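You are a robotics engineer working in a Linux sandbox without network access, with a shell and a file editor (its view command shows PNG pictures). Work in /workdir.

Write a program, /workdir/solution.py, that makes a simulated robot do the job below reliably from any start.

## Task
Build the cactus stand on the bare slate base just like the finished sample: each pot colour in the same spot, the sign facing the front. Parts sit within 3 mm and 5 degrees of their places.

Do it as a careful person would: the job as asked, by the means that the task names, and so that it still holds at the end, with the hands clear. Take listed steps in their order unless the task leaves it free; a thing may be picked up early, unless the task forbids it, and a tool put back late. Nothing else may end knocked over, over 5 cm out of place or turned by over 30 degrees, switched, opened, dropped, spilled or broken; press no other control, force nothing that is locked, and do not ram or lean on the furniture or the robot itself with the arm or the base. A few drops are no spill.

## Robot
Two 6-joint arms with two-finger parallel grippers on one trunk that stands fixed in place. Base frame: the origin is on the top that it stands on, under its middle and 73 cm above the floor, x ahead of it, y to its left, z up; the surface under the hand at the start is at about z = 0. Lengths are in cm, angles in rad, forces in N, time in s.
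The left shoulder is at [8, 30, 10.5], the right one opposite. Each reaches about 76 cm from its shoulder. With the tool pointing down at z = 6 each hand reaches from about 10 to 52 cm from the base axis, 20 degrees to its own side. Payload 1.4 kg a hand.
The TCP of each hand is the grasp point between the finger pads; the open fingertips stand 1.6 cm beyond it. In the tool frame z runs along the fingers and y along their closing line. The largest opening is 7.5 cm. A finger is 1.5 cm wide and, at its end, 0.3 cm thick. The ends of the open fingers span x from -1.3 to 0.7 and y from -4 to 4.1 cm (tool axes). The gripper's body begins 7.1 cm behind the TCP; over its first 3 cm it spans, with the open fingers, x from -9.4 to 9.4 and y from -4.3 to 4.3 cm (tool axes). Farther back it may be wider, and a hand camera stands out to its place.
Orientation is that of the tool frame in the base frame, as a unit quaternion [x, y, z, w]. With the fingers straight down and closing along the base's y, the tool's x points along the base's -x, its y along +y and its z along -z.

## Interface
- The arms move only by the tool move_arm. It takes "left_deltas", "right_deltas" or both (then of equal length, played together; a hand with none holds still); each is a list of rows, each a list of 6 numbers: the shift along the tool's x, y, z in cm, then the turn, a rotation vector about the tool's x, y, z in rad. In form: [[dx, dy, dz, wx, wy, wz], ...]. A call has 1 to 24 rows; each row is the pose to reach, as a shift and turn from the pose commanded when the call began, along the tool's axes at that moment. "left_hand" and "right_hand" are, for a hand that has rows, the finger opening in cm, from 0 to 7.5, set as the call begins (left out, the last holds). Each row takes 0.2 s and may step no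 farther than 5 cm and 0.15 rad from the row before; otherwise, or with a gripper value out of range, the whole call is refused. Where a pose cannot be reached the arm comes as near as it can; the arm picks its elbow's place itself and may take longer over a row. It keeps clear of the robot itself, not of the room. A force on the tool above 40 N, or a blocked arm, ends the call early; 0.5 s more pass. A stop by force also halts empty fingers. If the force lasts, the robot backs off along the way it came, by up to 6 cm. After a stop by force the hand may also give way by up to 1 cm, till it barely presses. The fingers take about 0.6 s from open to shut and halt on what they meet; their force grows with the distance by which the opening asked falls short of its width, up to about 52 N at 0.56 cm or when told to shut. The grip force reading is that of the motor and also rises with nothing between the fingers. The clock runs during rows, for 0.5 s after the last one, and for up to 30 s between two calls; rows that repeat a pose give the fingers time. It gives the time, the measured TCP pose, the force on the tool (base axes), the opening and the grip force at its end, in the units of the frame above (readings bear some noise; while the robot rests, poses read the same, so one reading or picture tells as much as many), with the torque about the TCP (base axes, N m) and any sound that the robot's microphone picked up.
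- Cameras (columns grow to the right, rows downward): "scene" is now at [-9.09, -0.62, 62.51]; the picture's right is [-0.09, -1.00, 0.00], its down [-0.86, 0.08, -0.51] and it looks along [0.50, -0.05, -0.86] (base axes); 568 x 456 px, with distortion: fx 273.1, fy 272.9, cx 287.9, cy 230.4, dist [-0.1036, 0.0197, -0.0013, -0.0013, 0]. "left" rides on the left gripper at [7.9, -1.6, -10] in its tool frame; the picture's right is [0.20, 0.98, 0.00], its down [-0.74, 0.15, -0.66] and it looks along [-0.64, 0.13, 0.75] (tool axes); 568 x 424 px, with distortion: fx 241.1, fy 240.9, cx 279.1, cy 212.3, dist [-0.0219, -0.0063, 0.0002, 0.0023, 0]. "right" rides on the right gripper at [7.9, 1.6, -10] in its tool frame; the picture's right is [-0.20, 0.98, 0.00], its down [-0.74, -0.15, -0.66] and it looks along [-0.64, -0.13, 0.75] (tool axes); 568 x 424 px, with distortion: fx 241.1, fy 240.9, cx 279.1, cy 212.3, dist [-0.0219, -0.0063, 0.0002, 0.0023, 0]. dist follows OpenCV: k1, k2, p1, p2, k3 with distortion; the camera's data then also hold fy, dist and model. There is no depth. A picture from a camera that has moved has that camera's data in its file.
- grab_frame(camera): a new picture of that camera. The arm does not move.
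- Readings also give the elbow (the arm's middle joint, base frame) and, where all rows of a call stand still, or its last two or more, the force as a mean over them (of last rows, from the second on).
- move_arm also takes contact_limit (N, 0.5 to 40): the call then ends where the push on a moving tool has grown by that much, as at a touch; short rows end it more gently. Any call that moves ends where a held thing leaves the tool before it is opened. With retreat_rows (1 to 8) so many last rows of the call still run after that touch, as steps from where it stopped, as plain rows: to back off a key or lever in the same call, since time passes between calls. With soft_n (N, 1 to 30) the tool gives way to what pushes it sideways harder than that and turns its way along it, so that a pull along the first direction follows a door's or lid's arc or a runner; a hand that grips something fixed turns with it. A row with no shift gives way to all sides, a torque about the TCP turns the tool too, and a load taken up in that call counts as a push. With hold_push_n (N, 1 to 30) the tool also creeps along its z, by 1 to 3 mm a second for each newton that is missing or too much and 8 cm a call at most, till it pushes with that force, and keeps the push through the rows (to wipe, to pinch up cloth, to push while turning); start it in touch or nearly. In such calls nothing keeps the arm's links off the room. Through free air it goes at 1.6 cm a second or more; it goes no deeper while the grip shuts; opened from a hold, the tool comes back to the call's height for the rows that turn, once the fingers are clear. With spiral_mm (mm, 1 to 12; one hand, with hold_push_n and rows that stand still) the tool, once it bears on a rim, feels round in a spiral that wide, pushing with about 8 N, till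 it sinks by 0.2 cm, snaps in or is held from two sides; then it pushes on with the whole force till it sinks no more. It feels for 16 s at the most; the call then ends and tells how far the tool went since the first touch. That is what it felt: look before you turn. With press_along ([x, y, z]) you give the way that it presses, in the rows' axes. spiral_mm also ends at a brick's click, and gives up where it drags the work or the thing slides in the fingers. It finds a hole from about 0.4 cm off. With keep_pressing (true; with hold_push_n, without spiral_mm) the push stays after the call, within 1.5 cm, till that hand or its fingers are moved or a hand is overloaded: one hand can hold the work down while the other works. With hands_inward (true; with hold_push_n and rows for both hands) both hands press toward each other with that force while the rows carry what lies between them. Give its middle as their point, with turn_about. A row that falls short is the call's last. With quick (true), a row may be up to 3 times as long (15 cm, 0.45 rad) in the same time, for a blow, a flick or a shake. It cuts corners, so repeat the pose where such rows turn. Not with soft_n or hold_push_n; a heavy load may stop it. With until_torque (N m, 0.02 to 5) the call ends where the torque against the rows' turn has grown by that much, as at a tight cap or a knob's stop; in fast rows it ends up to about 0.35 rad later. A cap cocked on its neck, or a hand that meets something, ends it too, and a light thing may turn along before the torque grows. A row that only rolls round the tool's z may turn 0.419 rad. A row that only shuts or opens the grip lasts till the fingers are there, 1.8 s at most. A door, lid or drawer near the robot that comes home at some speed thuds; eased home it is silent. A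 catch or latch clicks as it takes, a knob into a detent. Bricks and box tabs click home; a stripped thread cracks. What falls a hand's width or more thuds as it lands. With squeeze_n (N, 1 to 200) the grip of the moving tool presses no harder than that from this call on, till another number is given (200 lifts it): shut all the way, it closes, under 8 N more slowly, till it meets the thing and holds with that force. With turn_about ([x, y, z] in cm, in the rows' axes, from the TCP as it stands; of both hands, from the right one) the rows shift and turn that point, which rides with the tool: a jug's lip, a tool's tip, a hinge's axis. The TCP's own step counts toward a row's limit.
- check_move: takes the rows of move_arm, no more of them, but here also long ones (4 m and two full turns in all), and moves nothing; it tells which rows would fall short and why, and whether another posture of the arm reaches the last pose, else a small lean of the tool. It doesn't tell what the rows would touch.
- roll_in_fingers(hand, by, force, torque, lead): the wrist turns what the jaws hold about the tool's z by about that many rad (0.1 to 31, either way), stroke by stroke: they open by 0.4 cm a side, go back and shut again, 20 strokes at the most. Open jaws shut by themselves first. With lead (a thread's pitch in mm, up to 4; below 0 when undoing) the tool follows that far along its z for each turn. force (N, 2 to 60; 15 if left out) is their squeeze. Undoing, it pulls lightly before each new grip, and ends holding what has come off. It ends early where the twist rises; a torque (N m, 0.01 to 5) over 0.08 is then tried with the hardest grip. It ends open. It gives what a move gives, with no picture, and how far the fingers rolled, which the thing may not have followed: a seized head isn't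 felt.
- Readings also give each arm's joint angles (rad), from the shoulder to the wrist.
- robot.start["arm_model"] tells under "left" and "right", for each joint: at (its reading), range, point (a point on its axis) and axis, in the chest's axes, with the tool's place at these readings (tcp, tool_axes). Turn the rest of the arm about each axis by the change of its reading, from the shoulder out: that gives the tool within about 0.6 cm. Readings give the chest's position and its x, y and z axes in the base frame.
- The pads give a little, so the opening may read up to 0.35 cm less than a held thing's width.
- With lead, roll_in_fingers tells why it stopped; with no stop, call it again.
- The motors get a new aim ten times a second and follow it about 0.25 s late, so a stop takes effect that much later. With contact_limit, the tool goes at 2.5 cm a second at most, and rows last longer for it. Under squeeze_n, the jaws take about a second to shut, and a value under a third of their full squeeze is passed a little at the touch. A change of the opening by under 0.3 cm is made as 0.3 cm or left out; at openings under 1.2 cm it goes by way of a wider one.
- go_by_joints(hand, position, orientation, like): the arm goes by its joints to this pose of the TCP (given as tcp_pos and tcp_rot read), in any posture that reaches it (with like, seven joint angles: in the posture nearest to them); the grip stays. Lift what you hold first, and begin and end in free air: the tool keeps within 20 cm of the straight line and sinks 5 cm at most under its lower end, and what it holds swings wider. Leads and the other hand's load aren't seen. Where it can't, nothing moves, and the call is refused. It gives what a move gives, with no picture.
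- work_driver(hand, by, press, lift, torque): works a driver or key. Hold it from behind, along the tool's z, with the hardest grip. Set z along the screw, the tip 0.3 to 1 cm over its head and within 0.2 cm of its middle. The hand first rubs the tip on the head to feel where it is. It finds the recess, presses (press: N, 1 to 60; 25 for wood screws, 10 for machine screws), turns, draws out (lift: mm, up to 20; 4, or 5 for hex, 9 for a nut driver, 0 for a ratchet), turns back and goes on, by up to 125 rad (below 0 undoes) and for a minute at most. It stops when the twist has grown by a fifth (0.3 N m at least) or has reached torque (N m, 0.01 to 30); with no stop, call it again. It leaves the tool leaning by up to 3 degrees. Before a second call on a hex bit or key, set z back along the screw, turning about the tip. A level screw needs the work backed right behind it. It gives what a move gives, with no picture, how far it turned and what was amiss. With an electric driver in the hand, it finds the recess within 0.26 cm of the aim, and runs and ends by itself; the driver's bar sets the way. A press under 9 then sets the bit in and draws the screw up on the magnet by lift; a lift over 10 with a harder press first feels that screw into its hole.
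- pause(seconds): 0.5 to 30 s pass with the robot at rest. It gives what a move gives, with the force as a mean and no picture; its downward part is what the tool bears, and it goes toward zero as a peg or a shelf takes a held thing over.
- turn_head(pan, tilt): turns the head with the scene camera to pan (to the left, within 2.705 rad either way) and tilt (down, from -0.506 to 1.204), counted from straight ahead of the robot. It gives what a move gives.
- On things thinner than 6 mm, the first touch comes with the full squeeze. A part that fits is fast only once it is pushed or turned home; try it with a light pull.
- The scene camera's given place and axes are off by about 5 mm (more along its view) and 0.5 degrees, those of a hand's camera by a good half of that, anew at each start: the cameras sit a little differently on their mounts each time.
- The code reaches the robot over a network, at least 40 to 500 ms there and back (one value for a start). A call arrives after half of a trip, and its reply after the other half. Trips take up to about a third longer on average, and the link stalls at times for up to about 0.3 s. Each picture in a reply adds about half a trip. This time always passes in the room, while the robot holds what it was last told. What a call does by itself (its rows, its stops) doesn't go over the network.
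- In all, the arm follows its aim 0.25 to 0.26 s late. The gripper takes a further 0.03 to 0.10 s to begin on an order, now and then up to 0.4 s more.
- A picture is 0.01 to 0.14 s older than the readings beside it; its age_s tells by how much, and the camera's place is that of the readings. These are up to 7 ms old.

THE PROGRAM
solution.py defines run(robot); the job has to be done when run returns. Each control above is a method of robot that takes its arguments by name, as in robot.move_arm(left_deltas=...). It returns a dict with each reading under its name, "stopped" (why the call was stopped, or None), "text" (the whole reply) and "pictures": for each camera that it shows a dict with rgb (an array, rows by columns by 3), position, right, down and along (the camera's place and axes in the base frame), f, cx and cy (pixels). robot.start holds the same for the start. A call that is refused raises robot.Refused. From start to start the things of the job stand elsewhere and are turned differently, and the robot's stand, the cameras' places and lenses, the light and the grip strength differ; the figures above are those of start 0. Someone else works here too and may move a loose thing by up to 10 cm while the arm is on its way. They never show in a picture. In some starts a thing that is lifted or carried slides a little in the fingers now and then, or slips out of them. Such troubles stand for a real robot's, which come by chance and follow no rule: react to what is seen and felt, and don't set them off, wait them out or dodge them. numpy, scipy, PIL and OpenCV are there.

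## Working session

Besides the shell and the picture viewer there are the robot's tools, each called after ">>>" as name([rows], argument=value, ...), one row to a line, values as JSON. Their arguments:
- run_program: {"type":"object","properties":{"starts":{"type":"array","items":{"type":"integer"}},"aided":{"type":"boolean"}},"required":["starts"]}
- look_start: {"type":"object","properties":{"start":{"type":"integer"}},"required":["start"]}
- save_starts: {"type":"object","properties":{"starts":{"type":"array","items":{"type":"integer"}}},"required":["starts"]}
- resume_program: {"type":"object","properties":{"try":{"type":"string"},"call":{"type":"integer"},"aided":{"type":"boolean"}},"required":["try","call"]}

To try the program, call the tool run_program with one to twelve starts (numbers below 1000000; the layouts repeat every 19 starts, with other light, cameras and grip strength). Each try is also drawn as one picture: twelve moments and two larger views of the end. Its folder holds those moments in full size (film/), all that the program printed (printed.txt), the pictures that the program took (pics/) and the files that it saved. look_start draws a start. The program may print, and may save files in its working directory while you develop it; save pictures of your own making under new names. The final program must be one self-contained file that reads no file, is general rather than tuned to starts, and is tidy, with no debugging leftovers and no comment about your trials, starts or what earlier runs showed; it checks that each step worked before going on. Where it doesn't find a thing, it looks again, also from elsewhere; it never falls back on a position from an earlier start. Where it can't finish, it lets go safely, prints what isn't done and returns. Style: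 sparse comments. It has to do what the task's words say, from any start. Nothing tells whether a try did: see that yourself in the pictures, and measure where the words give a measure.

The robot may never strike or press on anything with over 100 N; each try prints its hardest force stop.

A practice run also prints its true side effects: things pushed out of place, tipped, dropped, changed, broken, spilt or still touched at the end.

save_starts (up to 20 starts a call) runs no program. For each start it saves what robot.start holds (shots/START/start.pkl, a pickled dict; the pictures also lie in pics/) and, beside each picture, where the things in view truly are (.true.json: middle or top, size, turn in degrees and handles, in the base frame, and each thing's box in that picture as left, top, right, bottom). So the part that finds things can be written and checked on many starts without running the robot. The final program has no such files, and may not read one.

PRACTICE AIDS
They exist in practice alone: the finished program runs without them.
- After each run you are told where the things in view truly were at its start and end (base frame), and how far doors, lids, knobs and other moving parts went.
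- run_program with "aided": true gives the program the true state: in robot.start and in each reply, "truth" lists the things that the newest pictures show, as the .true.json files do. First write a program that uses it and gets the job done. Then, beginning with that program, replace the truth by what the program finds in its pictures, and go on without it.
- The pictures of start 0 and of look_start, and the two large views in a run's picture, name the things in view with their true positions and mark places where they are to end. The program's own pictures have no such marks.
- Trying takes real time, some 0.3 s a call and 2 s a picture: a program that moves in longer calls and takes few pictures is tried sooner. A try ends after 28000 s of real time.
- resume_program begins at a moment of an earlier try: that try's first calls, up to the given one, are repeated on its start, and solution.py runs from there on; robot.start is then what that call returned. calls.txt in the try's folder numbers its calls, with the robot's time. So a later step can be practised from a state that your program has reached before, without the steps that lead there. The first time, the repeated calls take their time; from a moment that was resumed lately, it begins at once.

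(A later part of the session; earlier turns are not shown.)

>>> run_program(starts=[254,255,257,258,259,260,261,262,263,264,266,267])

```text
start 254: the program ran to its end; ended at 1384 s after 1028 calls; force stops 0; side effects: none; picture: runs/052_start254/film.png
truly, at the start (base frame, cm): bare slate base middle [30.6, -9.1, 0.8], turned -85.0 degrees; stepped side panel middle [44.8, 9.5, 7.2], turned -90.0 degrees; stepped side panel middle [44.8, 4.5, 7.2], turned -90.0 degrees; plant shelf board middle [13.9, 6.2, 0.4], turned 106.0 degrees; plant shelf board middle [23.7, 12.3, 0.4], turned -72.0 degrees; plant shelf board middle [44.6, 14.5, 0.4], turned 11.0 degrees; red-potted cactus middle [13.9, -16.7, 1.5], turned -63.0 degrees; pink-potted cactus middle [17.9, -23.9, 2.3], turned -74.0 degrees; yellow-potted cactus middle [26.2, -26.3, 1.7], turned -76.0 degrees; blue-potted cactus middle [26.0, -32.1, 1.5], turned -62.0 degrees; black-potted cactus middle [40.1, -22.4, 2.3], turned -63.0 degrees; white-potted cactus middle [33.8, -22.2, 2.0], turned -79.0 degrees; little shop sign middle [41.5, -7.5, 1.7], turned -90.0 degrees; white eaves frame middle [42.3, 25.5, 0.4], turned -90.0 degrees; gold finial middle [41.6, 35.5, 1.3], turned 90.0 degrees; finished sample stand middle [48.6, -35.6, 7.5], turned -126.0 degrees
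truly, at the end (base frame, cm): bare slate base middle [32.2, -18.6, 0.8], turned -105.0 degrees; stepped side panel middle [42.9, -20.2, 7.1], turned -130.0 degrees; stepped side panel middle [35.6, -29.2, 7.5], turned -130.0 degrees; plant shelf board middle [41.3, -26.4, 8.3], turned 52.0 degrees; plant shelf board middle [38.6, -24.2, 6.4], turned -130.0 degrees; plant shelf board middle [35.8, -22.0, 4.6], turned -131.0 degrees; red-potted cactus middle [37.9, -26.3, 7.8], turned -108.0 degrees; pink-potted cactus middle [53.2, -27.9, 1.2], turned 107.0 degrees; yellow-potted cactus middle [33.8, -23.6, 6.4], turned -91.0 degrees; blue-potted cactus middle [37.6, -9.0, 1.0], turned -147.0 degrees; black-potted cactus middle [40.1, -27.5, 1.0], turned 36.0 degrees; white-potted cactus middle [39.4, -22.0, 8.0], turned -128.0 degrees; little shop sign middle [41.9, -8.1, 2.0], turned -90.0 degrees; brick plinth middle [29.5, 42.0, 1.0], turned -90.0 degrees; green cactus kit middle [24.3, -43.0, 0.9], turned -88.0 degrees; brown mailer left lid wing middle [28.3, -60.5, 0.2], turned to 0.0 degrees (shut 90.0, open 0.0)
truly, parts that move: brown mailer left lid wing turns from 90 (shut) to 0 (open) degrees: 0 at the start, 0 to 0 on the way, 0 at the end; brown mailer left back ear turns from 90 (shut) to 0 (open) degrees: 0 at the start, 0 to 0 on the way, 0 at the end
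sign: the stand isn't where it was
sign: the sign has shifted in the fingers
sign: the sign has shifted in the fingers
sign: the stand isn't where it was
sign: the stand isn't where it was
sign: the stand isn't where it was
sign: the stand isn't where it was
sign: the stand isn't where it was
Giving up: the sign couldn't be put in its place
Not done: sign.

start 255: the program ran to its end; ended at 1030 s after 775 calls; force stops 0; side effects: none; picture: runs/052_start255/film.png
truly, at the start (base frame, cm): bare slate base middle [30.1, -5.9, 0.8], turned -93.0 degrees; stepped side panel middle [44.8, 14.5, 7.2], turned -90.0 degrees; stepped side panel middle [44.8, 9.5, 7.2], turned -90.0 degrees; plant shelf board middle [13.3, 14.0, 0.4], turned 178.0 degrees; plant shelf board middle [17.3, -5.7, 0.4], turned -101.0 degrees; plant shelf board middle [29.6, 10.9, 0.4], turned -146.0 degrees; red-potted cactus middle [23.0, -16.8, 1.5], turned -68.0 degrees; pink-potted cactus middle [11.8, -20.2, 2.3], turned -81.0 degrees; yellow-potted cactus middle [28.4, -17.6, 1.7], turned -58.0 degrees; blue-potted cactus middle [22.7, -21.3, 1.5], turned -73.0 degrees; black-potted cactus middle [37.1, -19.2, 2.3], turned -74.0 degrees; white-potted cactus middle [35.5, -25.6, 2.0], turned -55.0 degrees; little shop sign middle [41.5, -2.5, 1.7], turned -90.0 degrees; white eaves frame middle [42.3, 30.5, 0.4], turned -90.0 degrees; gold finial middle [41.6, 40.5, 1.3], turned 90.0 degrees; glazed roof middle [27.3, 31.0, 3.2], turned -90.0 degrees
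truly, at the end (base frame, cm): bare slate base middle [30.1, -5.9, 0.8], turned -93.0 degrees; stepped side panel middle [31.1, -0.1, 7.5], turned -93.0 degrees; stepped side panel middle [30.4, -11.7, 7.5], turned -93.0 degrees; plant shelf board middle [26.8, -5.7, 4.0], turned -93.0 degrees; plant shelf board middle [33.1, -6.0, 8.8], turned -93.0 degrees; plant shelf board middle [30.0, -5.9, 6.4], turned 86.0 degrees; red-potted cactus middle [29.8, -8.3, 7.8], turned -80.0 degrees; pink-potted cactus middle [33.2, -3.7, 11.0], turned -87.0 degrees; yellow-potted cactus middle [26.6, -8.1, 5.6], turned -91.0 degrees; blue-potted cactus middle [26.9, -3.3, 5.4], turned -74.0 degrees; black-potted cactus middle [33.0, -8.5, 11.0], turned -97.0 degrees; white-potted cactus middle [30.1, -3.5, 8.3], turned -69.0 degrees; little shop sign middle [35.5, -6.2, 13.6], turned -93.0 degrees; brick plinth middle [29.5, 47.0, 1.0], turned -90.0 degrees; brown mailer left lid wing middle [28.3, -55.5, 0.2], turned to 0.0 degrees (shut 90.0, open 0.0); brown mailer left back ear middle [19.5, -54.5, 0.2], turned to 0.0 degrees (shut 90.0, open 0.0)
truly, parts that move: brown mailer left lid wing turns from 90 (shut) to 0 (open) degrees: 0 at the start, 0 to 0 on the way, 0 at the end; brown mailer left back ear turns from 90 (shut) to 0 (open) degrees: 0 at the start, 0 to 0 on the way, 0 at the end
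The stand is built.

start 257: the program ran to its end; ended at 952 s after 721 calls; force stops 0; side effects: none; picture: runs/052_start257/film.png
truly, at the start (base frame, cm): bare slate base middle [29.6, -8.3, 0.8], turned -84.0 degrees; stepped side panel middle [44.8, 9.5, 7.2], turned -90.0 degrees; stepped side panel middle [44.8, 4.5, 7.2], turned -90.0 degrees; plant shelf board middle [10.5, -14.9, 0.4], turned 119.0 degrees; plant shelf board middle [13.8, -2.3, 0.4], turned -3.0 degrees; plant shelf board middle [24.1, 8.6, 0.4], turned 79.0 degrees; red-potted cactus middle [24.2, -22.6, 1.5], turned 85.0 degrees; pink-potted cactus middle [18.0, -17.5, 2.3], turned -78.0 degrees; yellow-potted cactus middle [29.2, -19.7, 1.7], turned -74.0 degrees; blue-potted cactus middle [32.5, -31.0, 1.5], turned -100.0 degrees; black-potted cactus middle [35.0, -20.9, 2.3], turned 148.0 degrees; white-potted cactus middle [24.7, -31.4, 2.0], turned -54.0 degrees; little shop sign middle [41.5, -7.5, 1.7], turned -90.0 degrees; white eaves frame middle [42.3, 25.5, 0.4], turned -90.0 degrees; gold finial middle [41.6, 35.5, 1.3], turned 90.0 degrees; finished sample stand middle [50.8, -32.8, 7.5], turned -122.0 degrees
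truly, at the end (base frame, cm): bare slate base middle [29.6, -8.3, 0.8], turned -84.0 degrees; stepped side panel middle [29.7, -2.5, 7.5], turned -84.0 degrees; stepped side panel middle [30.8, -14.1, 7.5], turned -85.0 degrees; plant shelf board middle [26.3, -8.7, 4.0], turned 96.0 degrees; plant shelf board middle [32.7, -8.1, 8.8], turned -84.0 degrees; plant shelf board middle [29.5, -8.4, 6.4], turned 96.0 degrees; red-potted cactus middle [29.7, -10.8, 7.8], turned 91.0 degrees; pink-potted cactus middle [32.4, -5.7, 11.0], turned -102.0 degrees; yellow-potted cactus middle [26.5, -11.1, 5.6], turned -93.0 degrees; blue-potted cactus middle [26.0, -6.3, 5.4], turned -92.0 degrees; black-potted cactus middle [32.8, -10.4, 11.0], turned 137.0 degrees; white-potted cactus middle [29.2, -6.0, 8.3], turned -13.0 degrees; little shop sign middle [35.0, -7.8, 13.6], turned -85.0 degrees; green cactus kit middle [24.3, -43.0, 0.9], turned -88.0 degrees; brick plinth middle [29.5, 42.0, 1.0], turned -90.0 degrees; orange crate kit middle [32.3, -43.0, 0.9], turned -88.0 degrees
truly, parts that move: brown mailer left lid wing turns from 90 (shut) to 0 (open) degrees: 0 at the start, 0 to 0 on the way, 0 at the end; brown mailer left inner wall turns from 90 (shut) to 0 (open) degrees: 0 at the start, 0 to 0 on the way, 0 at the end
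The stand is built.

start 258: the program ran to its end; ended at 1163 s after 879 calls; force stops 0; side effects: none; picture: runs/052_start258/film.png
truly, at the start (base frame, cm): bare slate base middle [31.5, -10.8, 0.8], turned -84.0 degrees; stepped side panel middle [44.8, 9.5, 7.2], turned -90.0 degrees; stepped side panel middle [44.8, 4.5, 7.2], turned -90.0 degrees; plant shelf board middle [25.7, 6.2, 0.4], turned 61.0 degrees; plant shelf board middle [35.0, 9.6, 0.4], turned 94.0 degrees; plant shelf board middle [12.7, -2.7, 0.4], turned 127.0 degrees; red-potted cactus middle [12.5, -14.1, 1.5], turned 113.0 degrees; pink-potted cactus middle [14.0, -27.1, 2.3], turned -71.0 degrees; yellow-potted cactus middle [17.0, -22.7, 1.7], turned -82.0 degrees; blue-potted cactus middle [41.9, -22.9, 1.5], turned -78.0 degrees; black-potted cactus middle [43.1, -18.7, 2.3], turned -22.0 degrees; white-potted cactus middle [23.2, -30.6, 2.0], turned -6.0 degrees; little shop sign middle [41.5, -7.5, 1.7], turned -90.0 degrees; white eaves frame middle [42.3, 25.5, 0.4], turned -90.0 degrees; gold finial middle [41.6, 35.5, 1.3], turned 90.0 degrees; finished sample stand middle [46.0, -36.2, 7.5], turned -109.0 degrees
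truly, at the end (base frame, cm): bare slate base middle [31.5, -10.8, 0.8], turned -84.0 degrees; stepped side panel middle [31.5, -4.9, 7.5], turned -84.0 degrees; stepped side panel middle [32.6, -16.5, 7.5], turned -84.0 degrees; plant shelf board middle [34.5, -10.4, 8.8], turned 96.0 degrees; plant shelf board middle [31.3, -10.8, 6.4], turned 96.0 degrees; plant shelf board middle [28.1, -11.1, 4.0], turned 96.0 degrees; red-potted cactus middle [31.6, -13.1, 7.8], turned 72.0 degrees; pink-potted cactus middle [34.3, -8.1, 11.0], turned -51.0 degrees; yellow-potted cactus middle [28.4, -13.4, 5.6], turned -7.0 degrees; blue-potted cactus middle [27.9, -8.7, 5.4], turned -84.0 degrees; black-potted cactus middle [34.7, -12.8, 11.0], turned -50.0 degrees; white-potted cactus middle [31.0, -8.4, 8.3], turned 34.0 degrees; little shop sign middle [36.8, -10.2, 13.6], turned -84.0 degrees; green cactus kit middle [24.3, -43.0, 0.9], turned -88.0 degrees; brick plinth middle [29.5, 42.0, 1.0], turned -90.0 degrees; orange crate kit middle [32.3, -43.0, 0.9], turned -88.0 degrees
truly, parts that move: brown mailer left lid wing turns from 90 (shut) to 0 (open) degrees: 0 at the start, 0 to 0 on the way, 0 at the end
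low board: the stand isn't where it was
middle right pot: the pot 6 isn't where it was
The stand is built.

start 259: the program ran to its end; ended at 937 s after 722 calls; force stops 0; side effects: none; picture: runs/052_start259/film.png
truly, at the start (base frame, cm): bare slate base middle [30.6, -10.1, 0.8], turned -91.0 degrees; stepped side panel middle [44.8, 9.5, 7.2], turned -90.0 degrees; stepped side panel middle [44.8, 4.5, 7.2], turned -90.0 degrees; plant shelf board middle [13.4, 0.7, 0.4], turned 24.0 degrees; plant shelf board middle [25.9, 11.3, 0.4], turned -75.0 degrees; plant shelf board middle [35.2, 6.8, 0.4], turned -85.0 degrees; red-potted cactus middle [10.8, -12.5, 1.5], turned -93.0 degrees; pink-potted cactus middle [16.9, -19.2, 2.3], turned -62.0 degrees; yellow-potted cactus middle [17.3, -11.0, 1.7], turned -79.0 degrees; blue-potted cactus middle [23.3, -31.5, 1.5], turned -80.0 degrees; black-potted cactus middle [42.0, -18.5, 2.3], turned -29.0 degrees; white-potted cactus middle [47.5, -17.4, 2.0], turned -74.0 degrees; little shop sign middle [41.5, -7.5, 1.7], turned -90.0 degrees; white eaves frame middle [42.3, 25.5, 0.4], turned -90.0 degrees; gold finial middle [41.6, 35.5, 1.3], turned 90.0 degrees; finished sample stand middle [48.3, -30.3, 7.5], turned -77.0 degrees
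truly, at the end (base frame, cm): bare slate base middle [30.7, -10.1, 0.8], turned -91.0 degrees; stepped side panel middle [31.3, -4.3, 7.5], turned -91.0 degrees; stepped side panel middle [31.1, -15.9, 7.5], turned -91.0 degrees; plant shelf board middle [30.5, -10.1, 6.4], turned 89.0 degrees; plant shelf board middle [33.7, -10.1, 8.8], turned -91.0 degrees; plant shelf board middle [27.3, -10.0, 4.0], turned -91.0 degrees; red-potted cactus middle [30.4, -12.5, 7.8], turned -142.0 degrees; pink-potted cactus middle [33.7, -7.7, 11.0], turned -68.0 degrees; yellow-potted cactus middle [27.2, -12.5, 5.6], turned -130.0 degrees; blue-potted cactus middle [27.3, -7.6, 5.4], turned -45.0 degrees; black-potted cactus middle [33.6, -12.5, 11.0], turned -69.0 degrees; white-potted cactus middle [30.6, -7.7, 8.3], turned -103.0 degrees; little shop sign middle [36.0, -10.1, 13.6], turned -91.0 degrees; green cactus kit middle [24.3, -43.0, 0.9], turned -88.0 degrees; orange crate kit middle [32.3, -43.0, 0.9], turned -88.0 degrees; brown mailer left lid wing middle [28.3, -60.5, 0.2], turned to 0.0 degrees (shut 90.0, open 0.0)
truly, parts that move: brown mailer left lid wing turns from 90 (shut) to 0 (open) degrees: 0 at the start, 0 to 0 on the way, 0 at the end; brown mailer left inner wall turns from 90 (shut) to 0 (open) degrees: 0 at the start, 0 to 0 on the way, 0 at the end
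The stand is built.

start 260: the program ran to its end; ended at 915 s after 736 calls; force stops 0; side effects: none; picture: runs/052_start260/film.png
truly, at the start (base frame, cm): bare slate base middle [30.0, -14.4, 0.8], turned -92.0 degrees; stepped side panel middle [44.8, 4.5, 7.2], turned -90.0 degrees; stepped side panel middle [44.8, -0.5, 7.2], turned -90.0 degrees; plant shelf board middle [59.2, 5.5, 0.4], turned 117.0 degrees; plant shelf board middle [10.4, 1.8, 0.4], turned -102.0 degrees; plant shelf board middle [31.1, 5.9, 0.4], turned -115.0 degrees; red-potted cactus middle [17.0, -26.0, 1.5], turned 115.0 degrees; pink-potted cactus middle [17.3, -20.5, 2.3], turned -64.0 degrees; yellow-potted cactus middle [27.1, -25.0, 1.7], turned -91.0 degrees; blue-potted cactus middle [29.6, -32.5, 1.5], turned 41.0 degrees; black-potted cactus middle [33.6, -25.1, 2.3], turned -70.0 degrees; white-potted cactus middle [31.5, -38.5, 2.0], turned -29.0 degrees; little shop sign middle [41.5, -12.5, 1.7], turned -90.0 degrees; gold finial middle [41.6, 30.5, 1.3], turned 90.0 degrees; seedling trough middle [41.3, 37.3, 1.1], turned -90.0 degrees; little potting table middle [47.3, 37.3, 2.5], turned -90.0 degrees
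truly, at the end (base frame, cm): bare slate base middle [30.1, -14.4, 0.8], turned -92.0 degrees; stepped side panel middle [30.9, -8.6, 7.5], turned -92.0 degrees; stepped side panel middle [30.4, -20.2, 7.5], turned -92.0 degrees; plant shelf board middle [26.7, -14.3, 4.0], turned 87.0 degrees; plant shelf board middle [29.9, -14.4, 6.4], turned -93.0 degrees; plant shelf board middle [33.1, -14.5, 8.8], turned -93.0 degrees; red-potted cactus middle [29.7, -16.8, 7.8], turned 3.0 degrees; pink-potted cactus middle [33.1, -12.1, 11.0], turned -65.0 degrees; yellow-potted cactus middle [26.6, -16.7, 5.6], turned -86.0 degrees; blue-potted cactus middle [26.7, -11.9, 5.4], turned 44.0 degrees; black-potted cactus middle [32.9, -16.9, 11.0], turned -144.0 degrees; white-potted cactus middle [30.0, -12.1, 8.3], turned -14.0 degrees; little shop sign middle [35.4, -14.6, 13.6], turned -92.0 degrees; green cactus kit middle [24.3, -48.0, 0.9], turned -88.0 degrees; orange crate kit middle [32.3, -48.0, 0.9], turned -88.0 degrees; brick plinth middle [29.5, 37.0, 1.0], turned -90.0 degrees
truly, parts that move: brown mailer left back ear turns from 90 (shut) to 0 (open) degrees: 0 at the start, 0 to 0 on the way, 0 at the end; brown mailer left lid wing turns from 90 (shut) to 0 (open) degrees: 0 at the start, 0 to 0 on the way, 0 at the end; brown mailer left inner wall turns from 90 (shut) to 0 (open) degrees: 0 at the start, 0 to 0 on the way, 0 at the end
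The stand is built.

start 261: the program ran to its end; ended at 1315 s after 800 calls; force stops 0; side effects: none; picture: runs/052_start261/film.png
truly, at the start (base frame, cm): bare slate base middle [27.3, -10.6, 0.8], turned -101.0 degrees; stepped side panel middle [44.8, 9.5, 7.2], turned -90.0 degrees; stepped side panel middle [44.8, 4.5, 7.2], turned -90.0 degrees; plant shelf board middle [23.7, 7.4, 0.4], turned -93.0 degrees; plant shelf board middle [33.1, 10.6, 0.4], turned -116.0 degrees; plant shelf board middle [11.1, 0.3, 0.4], turned -105.0 degrees; red-potted cactus middle [20.1, -23.0, 1.5], turned 109.0 degrees; pink-potted cactus middle [14.1, -28.3, 2.3], turned -59.0 degrees; yellow-potted cactus middle [27.8, -22.4, 1.7], turned -80.0 degrees; blue-potted cactus middle [38.6, -25.0, 1.5], turned -38.0 degrees; black-potted cactus middle [39.8, -19.6, 2.3], turned -81.0 degrees; white-potted cactus middle [40.3, -30.1, 2.0], turned -158.0 degrees; little shop sign middle [41.5, -7.5, 1.7], turned -90.0 degrees; white eaves frame middle [42.3, 25.5, 0.4], turned -90.0 degrees; gold finial middle [41.6, 35.5, 1.3], turned 90.0 degrees; glazed roof middle [27.3, 26.0, 3.2], turned -90.0 degrees
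truly, at the end (base frame, cm): bare slate base middle [27.3, -10.6, 0.8], turned -101.0 degrees; stepped side panel middle [29.0, -5.0, 7.5], turned -101.0 degrees; stepped side panel middle [26.7, -16.4, 7.5], turned -101.0 degrees; plant shelf board middle [30.2, -11.2, 8.8], turned -101.0 degrees; plant shelf board middle [27.1, -10.6, 6.4], turned -101.0 degrees; plant shelf board middle [23.9, -9.9, 4.0], turned -101.0 degrees; red-potted cactus middle [26.6, -13.0, 7.8], turned 114.0 degrees; pink-potted cactus middle [30.6, -8.8, 11.0], turned 3.0 degrees; yellow-potted cactus middle [23.5, -12.4, 5.6], turned -139.0 degrees; blue-potted cactus middle [24.4, -7.6, 5.4], turned -57.0 degrees; black-potted cactus middle [29.8, -13.6, 11.0], turned -107.0 degrees; white-potted cactus middle [27.5, -8.2, 8.3], turned -168.0 degrees; little shop sign middle [32.6, -11.6, 13.6], turned -101.0 degrees; green cactus kit middle [24.3, -43.0, 0.9], turned -88.0 degrees; orange crate kit middle [32.3, -43.0, 0.9], turned -88.0 degrees; brown mailer left lid wing middle [28.3, -60.5, 0.2], turned to 0.0 degrees (shut 90.0, open 0.0)
truly, parts that move: brown mailer left lid wing turns from 90 (shut) to 0 (open) degrees: 0 at the start, 0 to 0 on the way, 0 at the end; brown mailer left inner wall turns from 90 (shut) to 0 (open) degrees: 0 at the start, 0 to 0 on the way, 0 at the end
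The stand is built.

start 262: the program ran to its end; ended at 986 s after 723 calls; force stops 0; side effects: none; picture: runs/052_start262/film.png
truly, at the start (base frame, cm): bare slate base middle [31.7, -9.1, 0.8], turned -89.0 degrees; stepped side panel middle [44.8, 9.5, 7.2], turned -90.0 degrees; stepped side panel middle [44.8, 4.5, 7.2], turned -90.0 degrees; plant shelf board middle [21.9, 11.8, 0.4], turned 106.0 degrees; plant shelf board middle [12.6, -12.1, 0.4], turned 159.0 degrees; plant shelf board middle [31.5, 7.2, 0.4], turned -85.0 degrees; red-potted cactus middle [19.1, -23.7, 1.5], turned 19.0 degrees; pink-potted cactus middle [12.3, -19.7, 2.3], turned -104.0 degrees; yellow-potted cactus middle [28.4, -20.5, 1.7], turned -92.0 degrees; blue-potted cactus middle [27.3, -28.2, 1.5], turned -44.0 degrees; black-potted cactus middle [34.0, -20.6, 2.3], turned -73.0 degrees; white-potted cactus middle [41.1, -22.2, 2.0], turned -162.0 degrees; little shop sign middle [41.5, -7.5, 1.7], turned -90.0 degrees; white eaves frame middle [42.3, 25.5, 0.4], turned -90.0 degrees; gold finial middle [41.6, 35.5, 1.3], turned 90.0 degrees; finished sample stand middle [49.8, -35.4, 7.5], turned -97.0 degrees
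truly, at the end (base frame, cm): bare slate base middle [31.7, -9.1, 0.8], turned -89.0 degrees; stepped side panel middle [32.2, -3.3, 7.5], turned -89.0 degrees; stepped side panel middle [32.3, -14.9, 7.5], turned -89.0 degrees; plant shelf board middle [31.5, -9.1, 6.4], turned 90.0 degrees; plant shelf board middle [34.7, -9.1, 8.8], turned 90.0 degrees; plant shelf board middle [28.3, -9.1, 4.0], turned -90.0 degrees; red-potted cactus middle [31.5, -11.6, 7.8], turned 62.0 degrees; pink-potted cactus middle [34.7, -6.7, 11.0], turned 47.0 degrees; yellow-potted cactus middle [28.3, -11.6, 5.6], turned -115.0 degrees; blue-potted cactus middle [28.2, -6.8, 5.4], turned -31.0 degrees; black-potted cactus middle [34.7, -11.5, 11.0], turned -130.0 degrees; white-potted cactus middle [31.6, -6.8, 8.3], turned -173.0 degrees; little shop sign middle [37.0, -9.1, 13.6], turned -90.0 degrees; green cactus kit middle [24.3, -43.0, 0.9], turned -88.0 degrees; orange crate kit middle [32.3, -43.0, 0.9], turned -88.0 degrees; brick plinth middle [29.5, 42.0, 1.0], turned -90.0 degrees
truly, parts that move: brown mailer left lid wing turns from 90 (shut) to 0 (open) degrees: 0 at the start, 0 to 0 on the way, 0 at the end
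low board: the board 3 isn't where it was
The stand is built.

start 263: the program ran to its end; ended at 1091 s after 696 calls; force stops 0; side effects: none; picture: runs/052_start263/film.png
truly, at the start (base frame, cm): bare slate base middle [29.0, -16.0, 0.8], turned -99.0 degrees; stepped side panel middle [44.8, 4.5, 7.2], turned -90.0 degrees; stepped side panel middle [44.8, -0.5, 7.2], turned -90.0 degrees; plant shelf board middle [12.5, 2.6, 0.4], turned -66.0 degrees; plant shelf board middle [23.2, 4.3, 0.4], turned -98.0 degrees; plant shelf board middle [36.1, 4.4, 0.4], turned -90.0 degrees; red-potted cactus middle [13.4, -16.8, 1.5], turned -145.0 degrees; yellow-potted cactus middle [17.3, -23.2, 1.7], turned -51.0 degrees; blue-potted cactus middle [27.5, -33.9, 1.5], turned -74.0 degrees; black-potted cactus middle [33.3, -29.1, 2.3], turned -49.0 degrees; white-potted cactus middle [33.4, -33.6, 2.0], turned 132.0 degrees; little shop sign middle [41.5, -12.5, 1.7], turned -90.0 degrees; gold finial middle [41.6, 30.5, 1.3], turned 90.0 degrees; seedling trough middle [41.3, 37.3, 1.1], turned -90.0 degrees; little potting table middle [47.3, 37.3, 2.5], turned -90.0 degrees; white eaves frame middle [42.3, 20.5, 0.4], turned -90.0 degrees
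truly, at the end (base frame, cm): bare slate base middle [29.0, -16.0, 0.8], turned -99.0 degrees; stepped side panel middle [30.5, -10.3, 7.5], turned -99.0 degrees; stepped side panel middle [28.7, -21.8, 7.5], turned -99.0 degrees; plant shelf board middle [32.0, -16.5, 8.8], turned -99.0 degrees; plant shelf board middle [28.8, -16.0, 6.4], turned -99.0 degrees; plant shelf board middle [25.7, -15.5, 4.0], turned -99.0 degrees; red-potted cactus middle [28.4, -18.3, 7.8], turned -174.0 degrees; pink-potted cactus middle [32.3, -14.1, 11.0], turned -61.0 degrees; yellow-potted cactus middle [25.3, -17.9, 5.6], turned -173.0 degrees; blue-potted cactus middle [26.1, -13.2, 5.4], turned -16.0 degrees; black-potted cactus middle [31.5, -18.9, 11.0], turned -62.0 degrees; white-potted cactus middle [29.2, -13.6, 8.3], turned 130.0 degrees; little shop sign middle [34.3, -16.8, 13.6], turned -99.0 degrees; green cactus kit middle [24.3, -48.0, 0.9], turned -88.0 degrees; orange crate kit middle [32.3, -48.0, 0.9], turned -88.0 degrees; brick plinth middle [29.5, 37.0, 1.0], turned -90.0 degrees
truly, parts that move: brown mailer left back ear turns from 90 (shut) to 0 (open) degrees: 0 at the start, 0 to 0 on the way, 0 at the end; brown mailer left lid wing turns from 90 (shut) to 0 (open) degrees: 0 at the start, 0 to 0 on the way, 0 at the end; brown mailer left inner wall turns from 90 (shut) to 0 (open) degrees: 0 at the start, 0 to 0 on the way, 0 at the end
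low left pot: the pot 7 isn't where it was
The stand is built.

start 264: the program ran to its end; ended at 1114 s after 832 calls; force stops 0; side effects: none; picture: runs/052_start264/film.png
truly, at the start (base frame, cm): bare slate base middle [27.8, -20.9, 0.8], turned -94.0 degrees; stepped side panel middle [44.8, -0.5, 7.2], turned -90.0 degrees; stepped side panel middle [44.8, -5.5, 7.2], turned -90.0 degrees; plant shelf board middle [9.9, 0.0, 0.4], turned 109.0 degrees; plant shelf board middle [26.8, 0.5, 0.4], turned -114.0 degrees; plant shelf board middle [34.4, -1.9, 0.4], turned -87.0 degrees; red-potted cactus middle [15.7, -25.6, 1.5], turned -109.0 degrees; yellow-potted cactus middle [26.9, -33.9, 1.7], turned -88.0 degrees; blue-potted cactus middle [33.2, -38.6, 1.5], turned 2.0 degrees; black-potted cactus middle [33.7, -32.9, 2.3], turned -49.0 degrees; white-potted cactus middle [30.3, -43.3, 2.0], turned -33.0 degrees; little shop sign middle [41.5, -17.5, 1.7], turned -90.0 degrees; seedling trough middle [41.3, 32.3, 1.1], turned -90.0 degrees; little potting table middle [47.3, 32.3, 2.5], turned -90.0 degrees; gold finial middle [41.6, 25.5, 1.3], turned 90.0 degrees; finished sample stand middle [46.8, -34.1, 7.5], turned -82.0 degrees
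truly, at the end (base frame, cm): bare slate base middle [27.8, -20.9, 0.8], turned -94.0 degrees; stepped side panel middle [28.7, -15.1, 7.5], turned -94.0 degrees; stepped side panel middle [28.0, -26.7, 7.5], turned -94.0 degrees; plant shelf board middle [24.4, -20.7, 4.0], turned 86.0 degrees; plant shelf board middle [30.8, -21.1, 8.8], turned -93.0 degrees; plant shelf board middle [27.6, -20.9, 6.4], turned -94.0 degrees; red-potted cactus middle [27.4, -23.3, 7.8], turned -59.0 degrees; pink-potted cactus middle [30.9, -18.7, 11.0], turned 112.0 degrees; yellow-potted cactus middle [24.2, -23.1, 5.6], turned -62.0 degrees; blue-potted cactus middle [24.5, -18.3, 5.4], turned 15.0 degrees; black-potted cactus middle [30.6, -23.5, 11.0], turned -59.0 degrees; white-potted cactus middle [27.7, -18.5, 8.3], turned -10.0 degrees; little shop sign middle [33.2, -21.2, 13.6], turned -93.0 degrees; green cactus kit middle [24.3, -53.0, 0.9], turned -88.0 degrees; orange crate kit middle [32.3, -53.0, 0.9], turned -88.0 degrees; teal-tubbed agave middle [41.3, 40.5, 2.3], turned -90.0 degrees
truly, parts that move: brown mailer left inner wall turns from 90 (shut) to 0 (open) degrees: 0 at the start, 0 to 0 on the way, 0 at the end; brown mailer left back ear turns from 90 (shut) to 0 (open) degrees: 0 at the start, 0 to 0 on the way, 0 at the end; brown mailer left lid wing turns from 90 (shut) to 0 (open) degrees: 0 at the start, 0 to 0 on the way, 0 at the end
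The stand is built.

start 266: the program ran to its end; ended at 988 s after 731 calls; force stops 0; side effects: none; picture: runs/052_start266/film.png
truly, at the start (base frame, cm): bare slate base middle [25.5, -10.6, 0.8], turned -88.0 degrees; stepped side panel middle [44.8, 9.5, 7.2], turned -90.0 degrees; stepped side panel middle [44.8, 4.5, 7.2], turned -90.0 degrees; plant shelf board middle [8.3, -7.2, 0.4], turned 98.0 degrees; plant shelf board middle [26.4, 5.5, 0.4], turned -59.0 degrees; plant shelf board middle [34.9, 7.5, 0.4], turned -84.0 degrees; red-potted cactus middle [19.4, -23.7, 1.5], turned -116.0 degrees; pink-potted cactus middle [15.0, -17.7, 2.3], turned -87.0 degrees; yellow-potted cactus middle [28.0, -26.0, 1.7], turned -133.0 degrees; blue-potted cactus middle [30.2, -30.9, 1.5], turned -61.0 degrees; black-potted cactus middle [37.3, -18.5, 2.3], turned -165.0 degrees; white-potted cactus middle [35.6, -27.3, 2.0], turned -75.0 degrees; little shop sign middle [41.5, -7.5, 1.7], turned -90.0 degrees; white eaves frame middle [42.3, 25.5, 0.4], turned -90.0 degrees; gold finial middle [41.6, 35.5, 1.3], turned 90.0 degrees; glazed roof middle [27.3, 26.0, 3.2], turned -90.0 degrees
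truly, at the end (base frame, cm): bare slate base middle [25.5, -10.6, 0.8], turned -88.0 degrees; stepped side panel middle [25.8, -4.8, 7.5], turned -88.0 degrees; stepped side panel middle [26.3, -16.4, 7.5], turned -88.0 degrees; plant shelf board middle [22.1, -10.8, 4.0], turned 92.0 degrees; plant shelf board middle [28.5, -10.5, 8.8], turned -87.0 degrees; plant shelf board middle [25.3, -10.6, 6.4], turned -88.0 degrees; red-potted cactus middle [25.3, -13.0, 7.8], turned -78.0 degrees; pink-potted cactus middle [28.4, -8.1, 11.0], turned -110.0 degrees; yellow-potted cactus middle [22.2, -13.2, 5.6], turned -131.0 degrees; blue-potted cactus middle [22.1, -8.4, 5.4], turned -56.0 degrees; black-potted cactus middle [28.5, -12.9, 11.0], turned 156.0 degrees; white-potted cactus middle [25.1, -8.2, 8.3], turned -78.0 degrees; little shop sign middle [30.8, -10.4, 13.6], turned -88.0 degrees; green cactus kit middle [24.3, -43.0, 0.9], turned -88.0 degrees; brick plinth middle [29.5, 42.0, 1.0], turned -90.0 degrees; orange crate kit middle [32.3, -43.0, 0.9], turned -88.0 degrees
truly, parts that move: brown mailer left lid wing turns from 90 (shut) to 0 (open) degrees: 0 at the start, 0 to 0 on the way, 0 at the end
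top board: the board 2 isn't where it was
The stand is built.

start 267: the program ran to its end; ended at 1073 s after 799 calls; force stops 0; side effects: none; picture: runs/052_start267/film.png
truly, at the start (base frame, cm): bare slate base middle [27.7, -10.4, 0.8], turned -101.0 degrees; stepped side panel middle [44.8, 9.5, 7.2], turned -90.0 degrees; stepped side panel middle [44.8, 4.5, 7.2], turned -90.0 degrees; plant shelf board middle [12.4, 6.2, 0.4], turned 10.0 degrees; plant shelf board middle [24.4, 11.6, 0.4], turned -76.0 degrees; plant shelf board middle [31.7, 10.4, 0.4], turned -97.0 degrees; red-potted cactus middle [20.8, -22.6, 1.5], turned 57.0 degrees; pink-potted cactus middle [16.3, -24.0, 2.3], turned -92.0 degrees; yellow-potted cactus middle [32.7, -24.0, 1.7], turned -102.0 degrees; blue-potted cactus middle [20.7, -31.4, 1.5], turned -52.0 degrees; black-potted cactus middle [41.2, -21.0, 2.3], turned -38.0 degrees; white-potted cactus middle [40.2, -31.6, 2.0], turned 68.0 degrees; little shop sign middle [41.5, -7.5, 1.7], turned -90.0 degrees; white eaves frame middle [42.3, 25.5, 0.4], turned -90.0 degrees; gold finial middle [41.6, 35.5, 1.3], turned 90.0 degrees; glazed roof middle [27.3, 26.0, 3.2], turned -90.0 degrees
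truly, at the end (base frame, cm): bare slate base middle [27.7, -10.4, 0.8], turned -101.0 degrees; stepped side panel middle [29.4, -4.8, 7.5], turned -101.0 degrees; stepped side panel middle [27.3, -16.2, 7.5], turned -101.0 degrees; plant shelf board middle [30.7, -11.0, 8.8], turned -100.0 degrees; plant shelf board middle [27.6, -10.4, 6.4], turned -100.0 degrees; plant shelf board middle [24.4, -9.8, 4.0], turned -100.0 degrees; red-potted cactus middle [27.1, -12.8, 7.8], turned 50.0 degrees; pink-potted cactus middle [31.1, -8.6, 11.0], turned -33.0 degrees; yellow-potted cactus middle [24.0, -12.2, 5.6], turned -126.0 degrees; blue-potted cactus middle [24.8, -7.5, 5.4], turned -116.0 degrees; black-potted cactus middle [30.3, -13.4, 11.0], turned -61.0 degrees; white-potted cactus middle [28.0, -8.0, 8.3], turned 62.0 degrees; little shop sign middle [33.0, -11.4, 13.6], turned -101.0 degrees; green cactus kit middle [24.3, -43.0, 0.9], turned -88.0 degrees; orange crate kit middle [32.3, -43.0, 0.9], turned -88.0 degrees; brown mailer left lid wing middle [28.3, -60.5, 0.2], turned to 0.0 degrees (shut 90.0, open 0.0)
truly, parts that move: brown mailer left lid wing turns from 90 (shut) to 0 (open) degrees: 0 at the start, 0 to 0 on the way, 0 at the end; brown mailer left inner wall turns from 90 (shut) to 0 (open) degrees: 0 at the start, 0 to 0 on the way, 0 at the end
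The stand is built.
```

```bash
cd /workdir; cmp solution.py final_047.py && echo same; ls runs/052_start254 runs/052_start254/film; cat runs/052_start254/printed.txt; tail -60 runs/052_start254/calls.txt | cut -c1-220
```

```text
same
runs/052_start254:
calls.txt
film
film.png
pics
printed.txt
solution.py

runs/052_start254/film:
00_0s.png
01_41s.png
02_94s.png
03_159s.png
04_248s.png
05_381s.png
06_579s.png
07_718s.png
08_894s.png
09_1085s.png
10_1269s.png
11_1384s.png
sign: the stand isn't where it was
sign: the sign has shifted in the fingers
sign: the sign has shifted in the fingers
sign: the stand isn't where it was
sign: the stand isn't where it was
sign: the stand isn't where it was
sign: the stand isn't where it was
sign: the stand isn't where it was
Giving up: the sign couldn't be put in its place
Not done: sign.
969 1276.8 s move_arm
970 1277.0 s check_move
971 1279.6 s move_arm
972 1279.7 s grab_frame
973 1282.5 s grab_frame
974 1284.8 s check_move
975 1290.2 s move_arm
976 1290.3 s check_move
977 1292.8 s move_arm
978 1293.9 s turn_head
979 1294.0 s grab_frame
980 1295.7 s check_move
981 1301.1 s move_arm
982 1301.2 s check_move
983 1303.8 s move_arm
984 1304.1 s grab_frame
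985 1306.5 s grab_frame
986 1309.0 s check_move
987 1314.4 s move_arm
988 1314.5 s check_move
989 1316.9 s move_arm
990 1318.0 s turn_head
991 1318.1 s grab_frame
992 1319.9 s check_move
993 1325.4 s move_arm
994 1325.5 s check_move
995 1328.1 s move_arm
996 1328.2 s grab_frame
997 1330.7 s grab_frame
998 1333.9 s check_move
999 1339.4 s move_arm
1000 1339.5 s check_move
1001 1341.9 s move_arm
1002 1343.0 s turn_head
1003 1343.1 s grab_frame
1004 1345.1 s check_move
1005 1350.5 s move_arm
1006 1350.6 s check_move
1007 1353.2 s move_arm
1008 1353.3 s grab_frame
1009 1356.2 s grab_frame
1010 1358.8 s check_move
1011 1362.2 s move_arm
1012 1362.3 s grab_frame
1013 1362.5 s check_move
1014 1363.7 s move_arm
1015 1364.5 s move_arm
1016 1365.3 s move_arm
1017 1366.1 s move_arm
1018 1370.0 s move_arm
1019 1370.8 s move_arm
1020 1372.0 s move_arm
1021 1372.3 s check_move
1022 1373.5 s move_arm
1023 1373.7 s check_move
1024 1375.7 s move_arm
1025 1376.3 s check_move
1026 1381.7 s move_arm
1027 1381.8 s check_move
1028 1384.0 s move_arm
```

View /workdir/runs/052_start254/film.png

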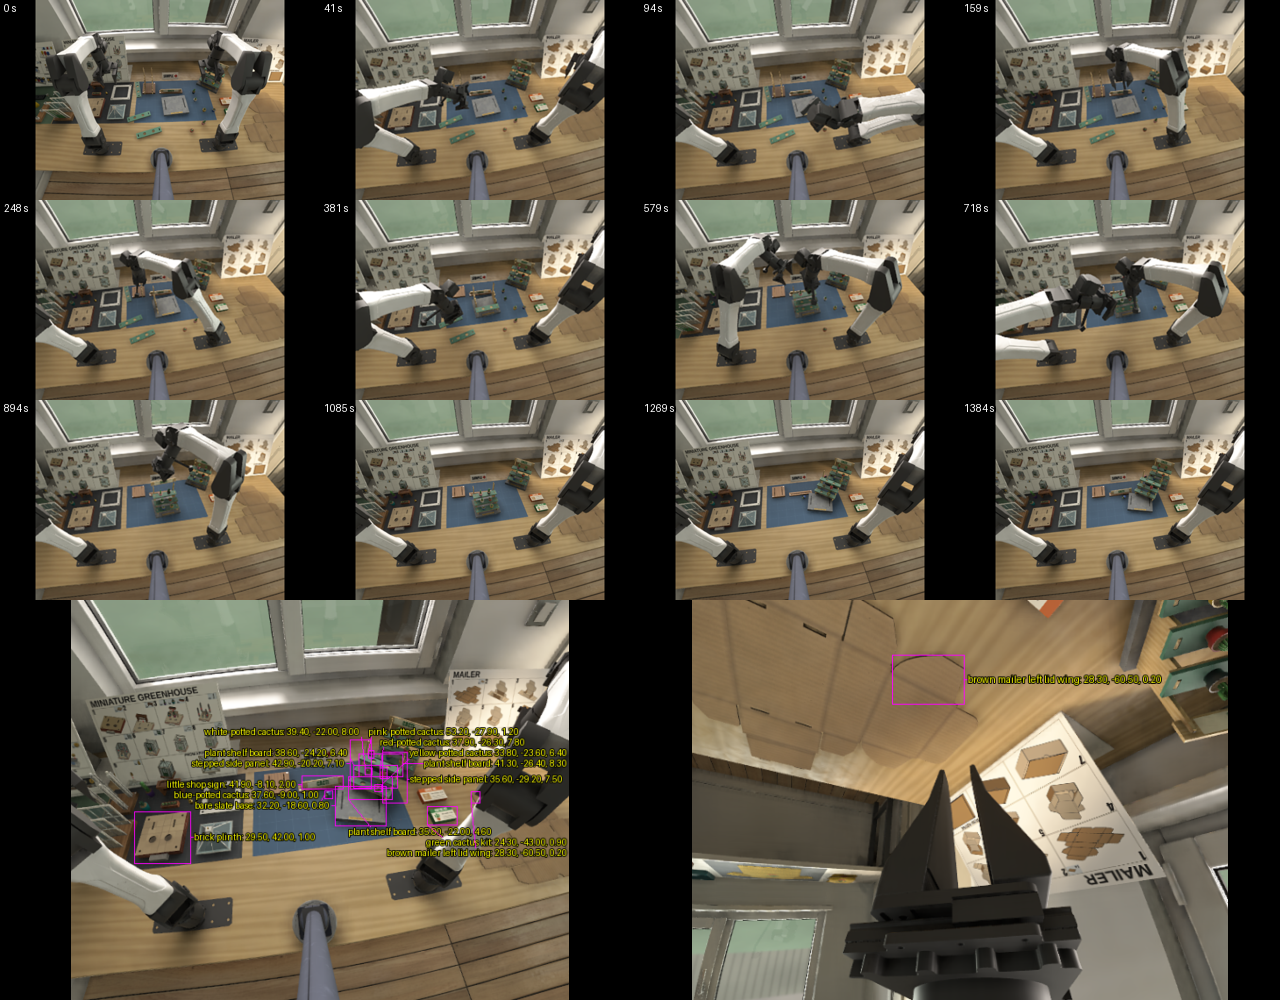

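```bash
cd /workdir/runs/052_start254; awk '$2>1040 && $2<1272' calls.txt | tr '\n' ';' | sed 's/ s / /g; s/check_move/ck/g; s/move_arm/mv/g; s/grab_frame/GRAB/g'; echo; ls pics/*.png | tail -70 | tr '\n' ' '
```

```text
818 1040.5 mv;819 1040.6 GRAB;820 1042.4 GRAB;821 1044.3 mv;822 1045.2 mv;823 1046.0 mv;824 1046.8 mv;825 1047.6 mv;826 1047.7 GRAB;827 1049.8 GRAB;828 1051.5 mv;829 1052.3 mv;830 1053.1 mv;831 1054.0 mv;832 1054.8 mv;833 1055.6 mv;834 1056.4 mv;835 1057.2 mv;836 1058.2 mv;837 1059.2 mv;838 1060.6 mv;839 1062.7 pause;840 1062.8 GRAB;841 1065.1 GRAB;842 1067.9 ck;843 1070.1 mv;844 1070.6 ck;845 1075.6 mv;846 1075.9 ck;847 1081.3 mv;848 1081.4 ck;849 1083.8 mv;850 1084.9 turn_head;851 1085.0 GRAB;852 1087.0 ck;853 1092.4 mv;854 1092.5 ck;855 1094.9 mv;856 1095.0 GRAB;857 1101.8 ck;858 1107.3 mv;859 1107.4 ck;860 1108.6 mv;861 1108.7 GRAB;862 1108.8 GRAB;863 1111.0 ck;864 1112.8 mv;865 1112.9 GRAB;866 1115.1 GRAB;867 1115.9 ck;868 1116.9 mv;869 1117.4 ck;870 1122.8 mv;871 1123.0 ck;872 1123.8 mv;873 1124.1 ck;874 1129.5 mv;875 1129.6 ck;876 1132.0 mv;877 1133.1 turn_head;878 1133.2 GRAB;879 1134.7 ck;880 1140.1 mv;881 1140.2 ck;882 1142.6 mv;883 1142.7 GRAB;884 1150.6 ck;885 1156.0 mv;886 1156.1 ck;887 1159.1 mv;888 1159.2 GRAB;889 1159.4 GRAB;890 1162.8 ck;891 1164.0 mv;892 1164.1 GRAB;893 1166.5 GRAB;894 1168.3 mv;895 1168.4 GRAB;896 1171.0 GRAB;897 1172.7 mv;898 1172.8 GRAB;899 1175.3 GRAB;900 1176.8 mv;901 1177.7 mv;902 1178.5 mv;903 1179.5 mv;904 1180.5 mv;905 1180.6 ck;906 1181.7 mv;907 1181.8 GRAB;908 1184.3 GRAB;909 1185.9 mv;910 1186.7 mv;911 1187.6 mv;912 1188.4 mv;913 1189.2 mv;914 1190.0 mv;915 1190.8 mv;916 1191.6 mv;917 1191.8 GRAB;918 1194.3 GRAB;919 1195.8 mv;920 1196.6 mv;921 1197.4 mv;922 1198.4 mv;923 1199.3 mv;924 1200.1 mv;925 1200.9 mv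;926 1201.7 mv;927 1201.8 GRAB;928 1203.9 GRAB;929 1208.6 mv;930 1209.4 mv;931 1210.2 mv;932 1211.0 mv;933 1211.9 mv;934 1212.7 mv;935 1213.5 mv;936 1214.3 mv;937 1215.4 mv;938 1216.4 mv;939 1217.4 mv;940 1217.5 ck;941 1218.9 mv;942 1219.0 GRAB;943 1221.7 GRAB;944 1226.1 ck;945 1227.3 mv;946 1229.0 ck;947 1234.5 mv;948 1234.6 ck;949 1236.6 mv;950 1236.8 ck;951 1242.4 mv;952 1242.5 ck;953 1245.0 mv;954 1246.0 turn_head;955 1246.1 GRAB;956 1247.5 ck;957 1252.9 mv;958 1253.0 ck;959 1255.4 mv;960 1255.5 GRAB;961 1257.9 GRAB;962 1260.3 ck;963 1265.8 mv;964 1265.8 ck;965 1268.2 mv;966 1269.3 turn_head;967 1269.5 GRAB;968 1271.4 ck;
pics/681_left.png pics/684_right.png pics/685_left.png pics/689_right.png pics/690_left.png pics/699_right.png pics/704_right.png pics/707_right.png pics/711_right.png pics/719_right.png pics/722_right.png pics/728_right.png pics/729_left.png pics/732_right.png pics/733_left.png pics/740_right.png pics/741_left.png pics/750_right.png pics/751_left.png pics/758_right.png pics/759_left.png pics/766_right.png pics/767_left.png pics/777_right.png pics/778_left.png pics/794_right.png pics/795_left.png pics/804_right.png pics/805_left.png pics/814_right.png pics/815_left.png pics/832_right.png pics/833_left.png pics/842_right.png pics/843_left.png pics/852_right.png pics/853_left.png pics/865_right.png pics/866_left.png pics/869_right.png pics/870_left.png pics/874_right.png pics/875_left.png pics/882_right.png pics/883_left.png pics/896_right.png pics/897_right.png pics/907_scene.png pics/912_right.png pics/917_right.png pics/918_left.png pics/921_right.png pics/922_left.png pics/934_scene.png pics/939_right.png pics/944_right.png pics/945_left.png pics/948_right.png pics/949_left.png pics/951_right.png pics/952_left.png pics/954_right.png pics/955_left.png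 pics/963_right.png pics/964_left.png pics/973_right.png pics/974_left.png pics/984_right.png pics/985_left.png pics/999_right.png 
```

```bash
cd /workdir; grep -n "^def \|^class \|    def " solution.py | sed -n 1,400p | tail -90; grep -n "isn't where it was\|has shifted in the fingers" solution.py
```

```text
1239:    def vantages(self, arm, subjects, spans, leans, shift):
1265:    def turn_to(self, arm, subjects, spans, tried, leans=(15, 30, 45), shift=(0, 0, 0)):
1276:    def look_over(self, subjects, spans, tried, leans=(15, 30, 45)):
1284:    def park(self, arm):
1288:    def clear_view(self):
1293:    def calibrate(self, arm):
1331:def describe(place):
1338:def pocket(stand, place):
1343:def apart(A, B):
1347:class Survey(Bench):
1348:    def __init__(self, robot):
1352:    def add(self, name, shape, T):
1359:    def due(self, what):
1362:    def overviews(self):
1376:    def covered(view, shape, T, bodies):
1381:    def chart_fixtures(self, chart):
1391:    def chart_base(self, chart):
1408:    def chart_loose(self, view, hiders, name, shape, found, count):
1410:        def misses(T):
1431:    def chart_sample(self, chart):
1439:    def count_due(self, shape):
1444:    def missing(self, needs):
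1448:    def survey(self, *needs):
1462:    def find(self, *needs):
1466:    def base_stayed(self):
1471:    def face(self, stand, skip=0):
1485:    def read_sample(self):
1501:    def inspect_pots(self):
1522:    def inspect(self, arm, pots):
1534:    def pot_for(self, place):
1548:class Placing:
1549:    def __init__(self, job, arm, place, turn):
1554:    def seat(self, rise=0.0):
1557:    def goal(self, rise):
1561:    def hover(self):
1565:    def entry(self, rise=0.0):
1568:    def error(self):
1572:    def look(self, doubt=0.1):
1580:    def call_helper(self):
1590:    def above(self, rim, rise):
1596:    def check_room(self):
1603:    def align(self, rim):
1619:    def tap(self, rim):
1630:    def press(self):
1644:    def rise_to(self, height):
1648:    def insert(self):
1665:    def run(self):
1681:class Kind:
1684:    def __init__(self, shape, across, width, opening, tip, leans, rims, entry, reach, take, put, squeeze):
1692:    def grasps(self):
1710:    def fills(self, opening):
1713:    def held(self, load, loose, depth):
1724:    def pinched(self, within):
1746:def backed(T, span, back=1.0):
1751:class Job(Survey):
1752:    def __init__(self, robot):
1756:    def seat(self, place):
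1772:    def stance(self, arm, goal, part, opening):
1789:    def stand_off(self, arm, goal, span, opening):
1802:    def free(self, part, T, room):
1806:    def plan(self, part, start, seat, limit=np.inf):
1808:        def cheapest(T, turns, price, budget, skew=np.eye(4)):
1833:    def watch_part(self, arm, part, doubt, enough=None):
1856:    def study(self, part, *mates):
1868:    def study_panels(self):
1875:    def take(self, part, plan):
1903:    def watch_load(self, arm, view):
1918:    def frame_parts(self):
1921:    def find_stand(self, view, hiders, doubt):
1936:    def watch_stand(self, arm, doubt, view):
1950:    def held(self, arm, doubt=0.0):
1957:    def agreement(self, arm, own, T):
1964:    def watch_aside(self, arm, doubt, own):
1985:    def lower(self, arm, T):
1987:        def goal(rise):
2001:    def let_go(self, arm, T, place=None):
2012:    def put_back(self, arm):
2018:    def relay(self, part, place):
2037:    def candidates(self, place):
2039:        def effort(board):
2051:    def fetch(self, place):
2076:    def seen_seated(self, arm, places, doubted):
2093:    def confirm(self, places, arm=None):
2107:    def recover(self):
2119:    def fill(self, place):
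2134:    def calibrate_arms(self):
2143:    def prepare(self):
2158:    def build(self):
2168:    def finish(self):
2179:def run(robot):
1576:            raise Trouble("the stand isn't where it was")
1597:        """A part that has shifted in the fingers may need the hand where there is no room for it."""
1601:            raise Trouble(f"the {arm.load.name} has shifted in the fingers")
1883:                raise Trouble(f"the {part.name} isn't where it was")
```

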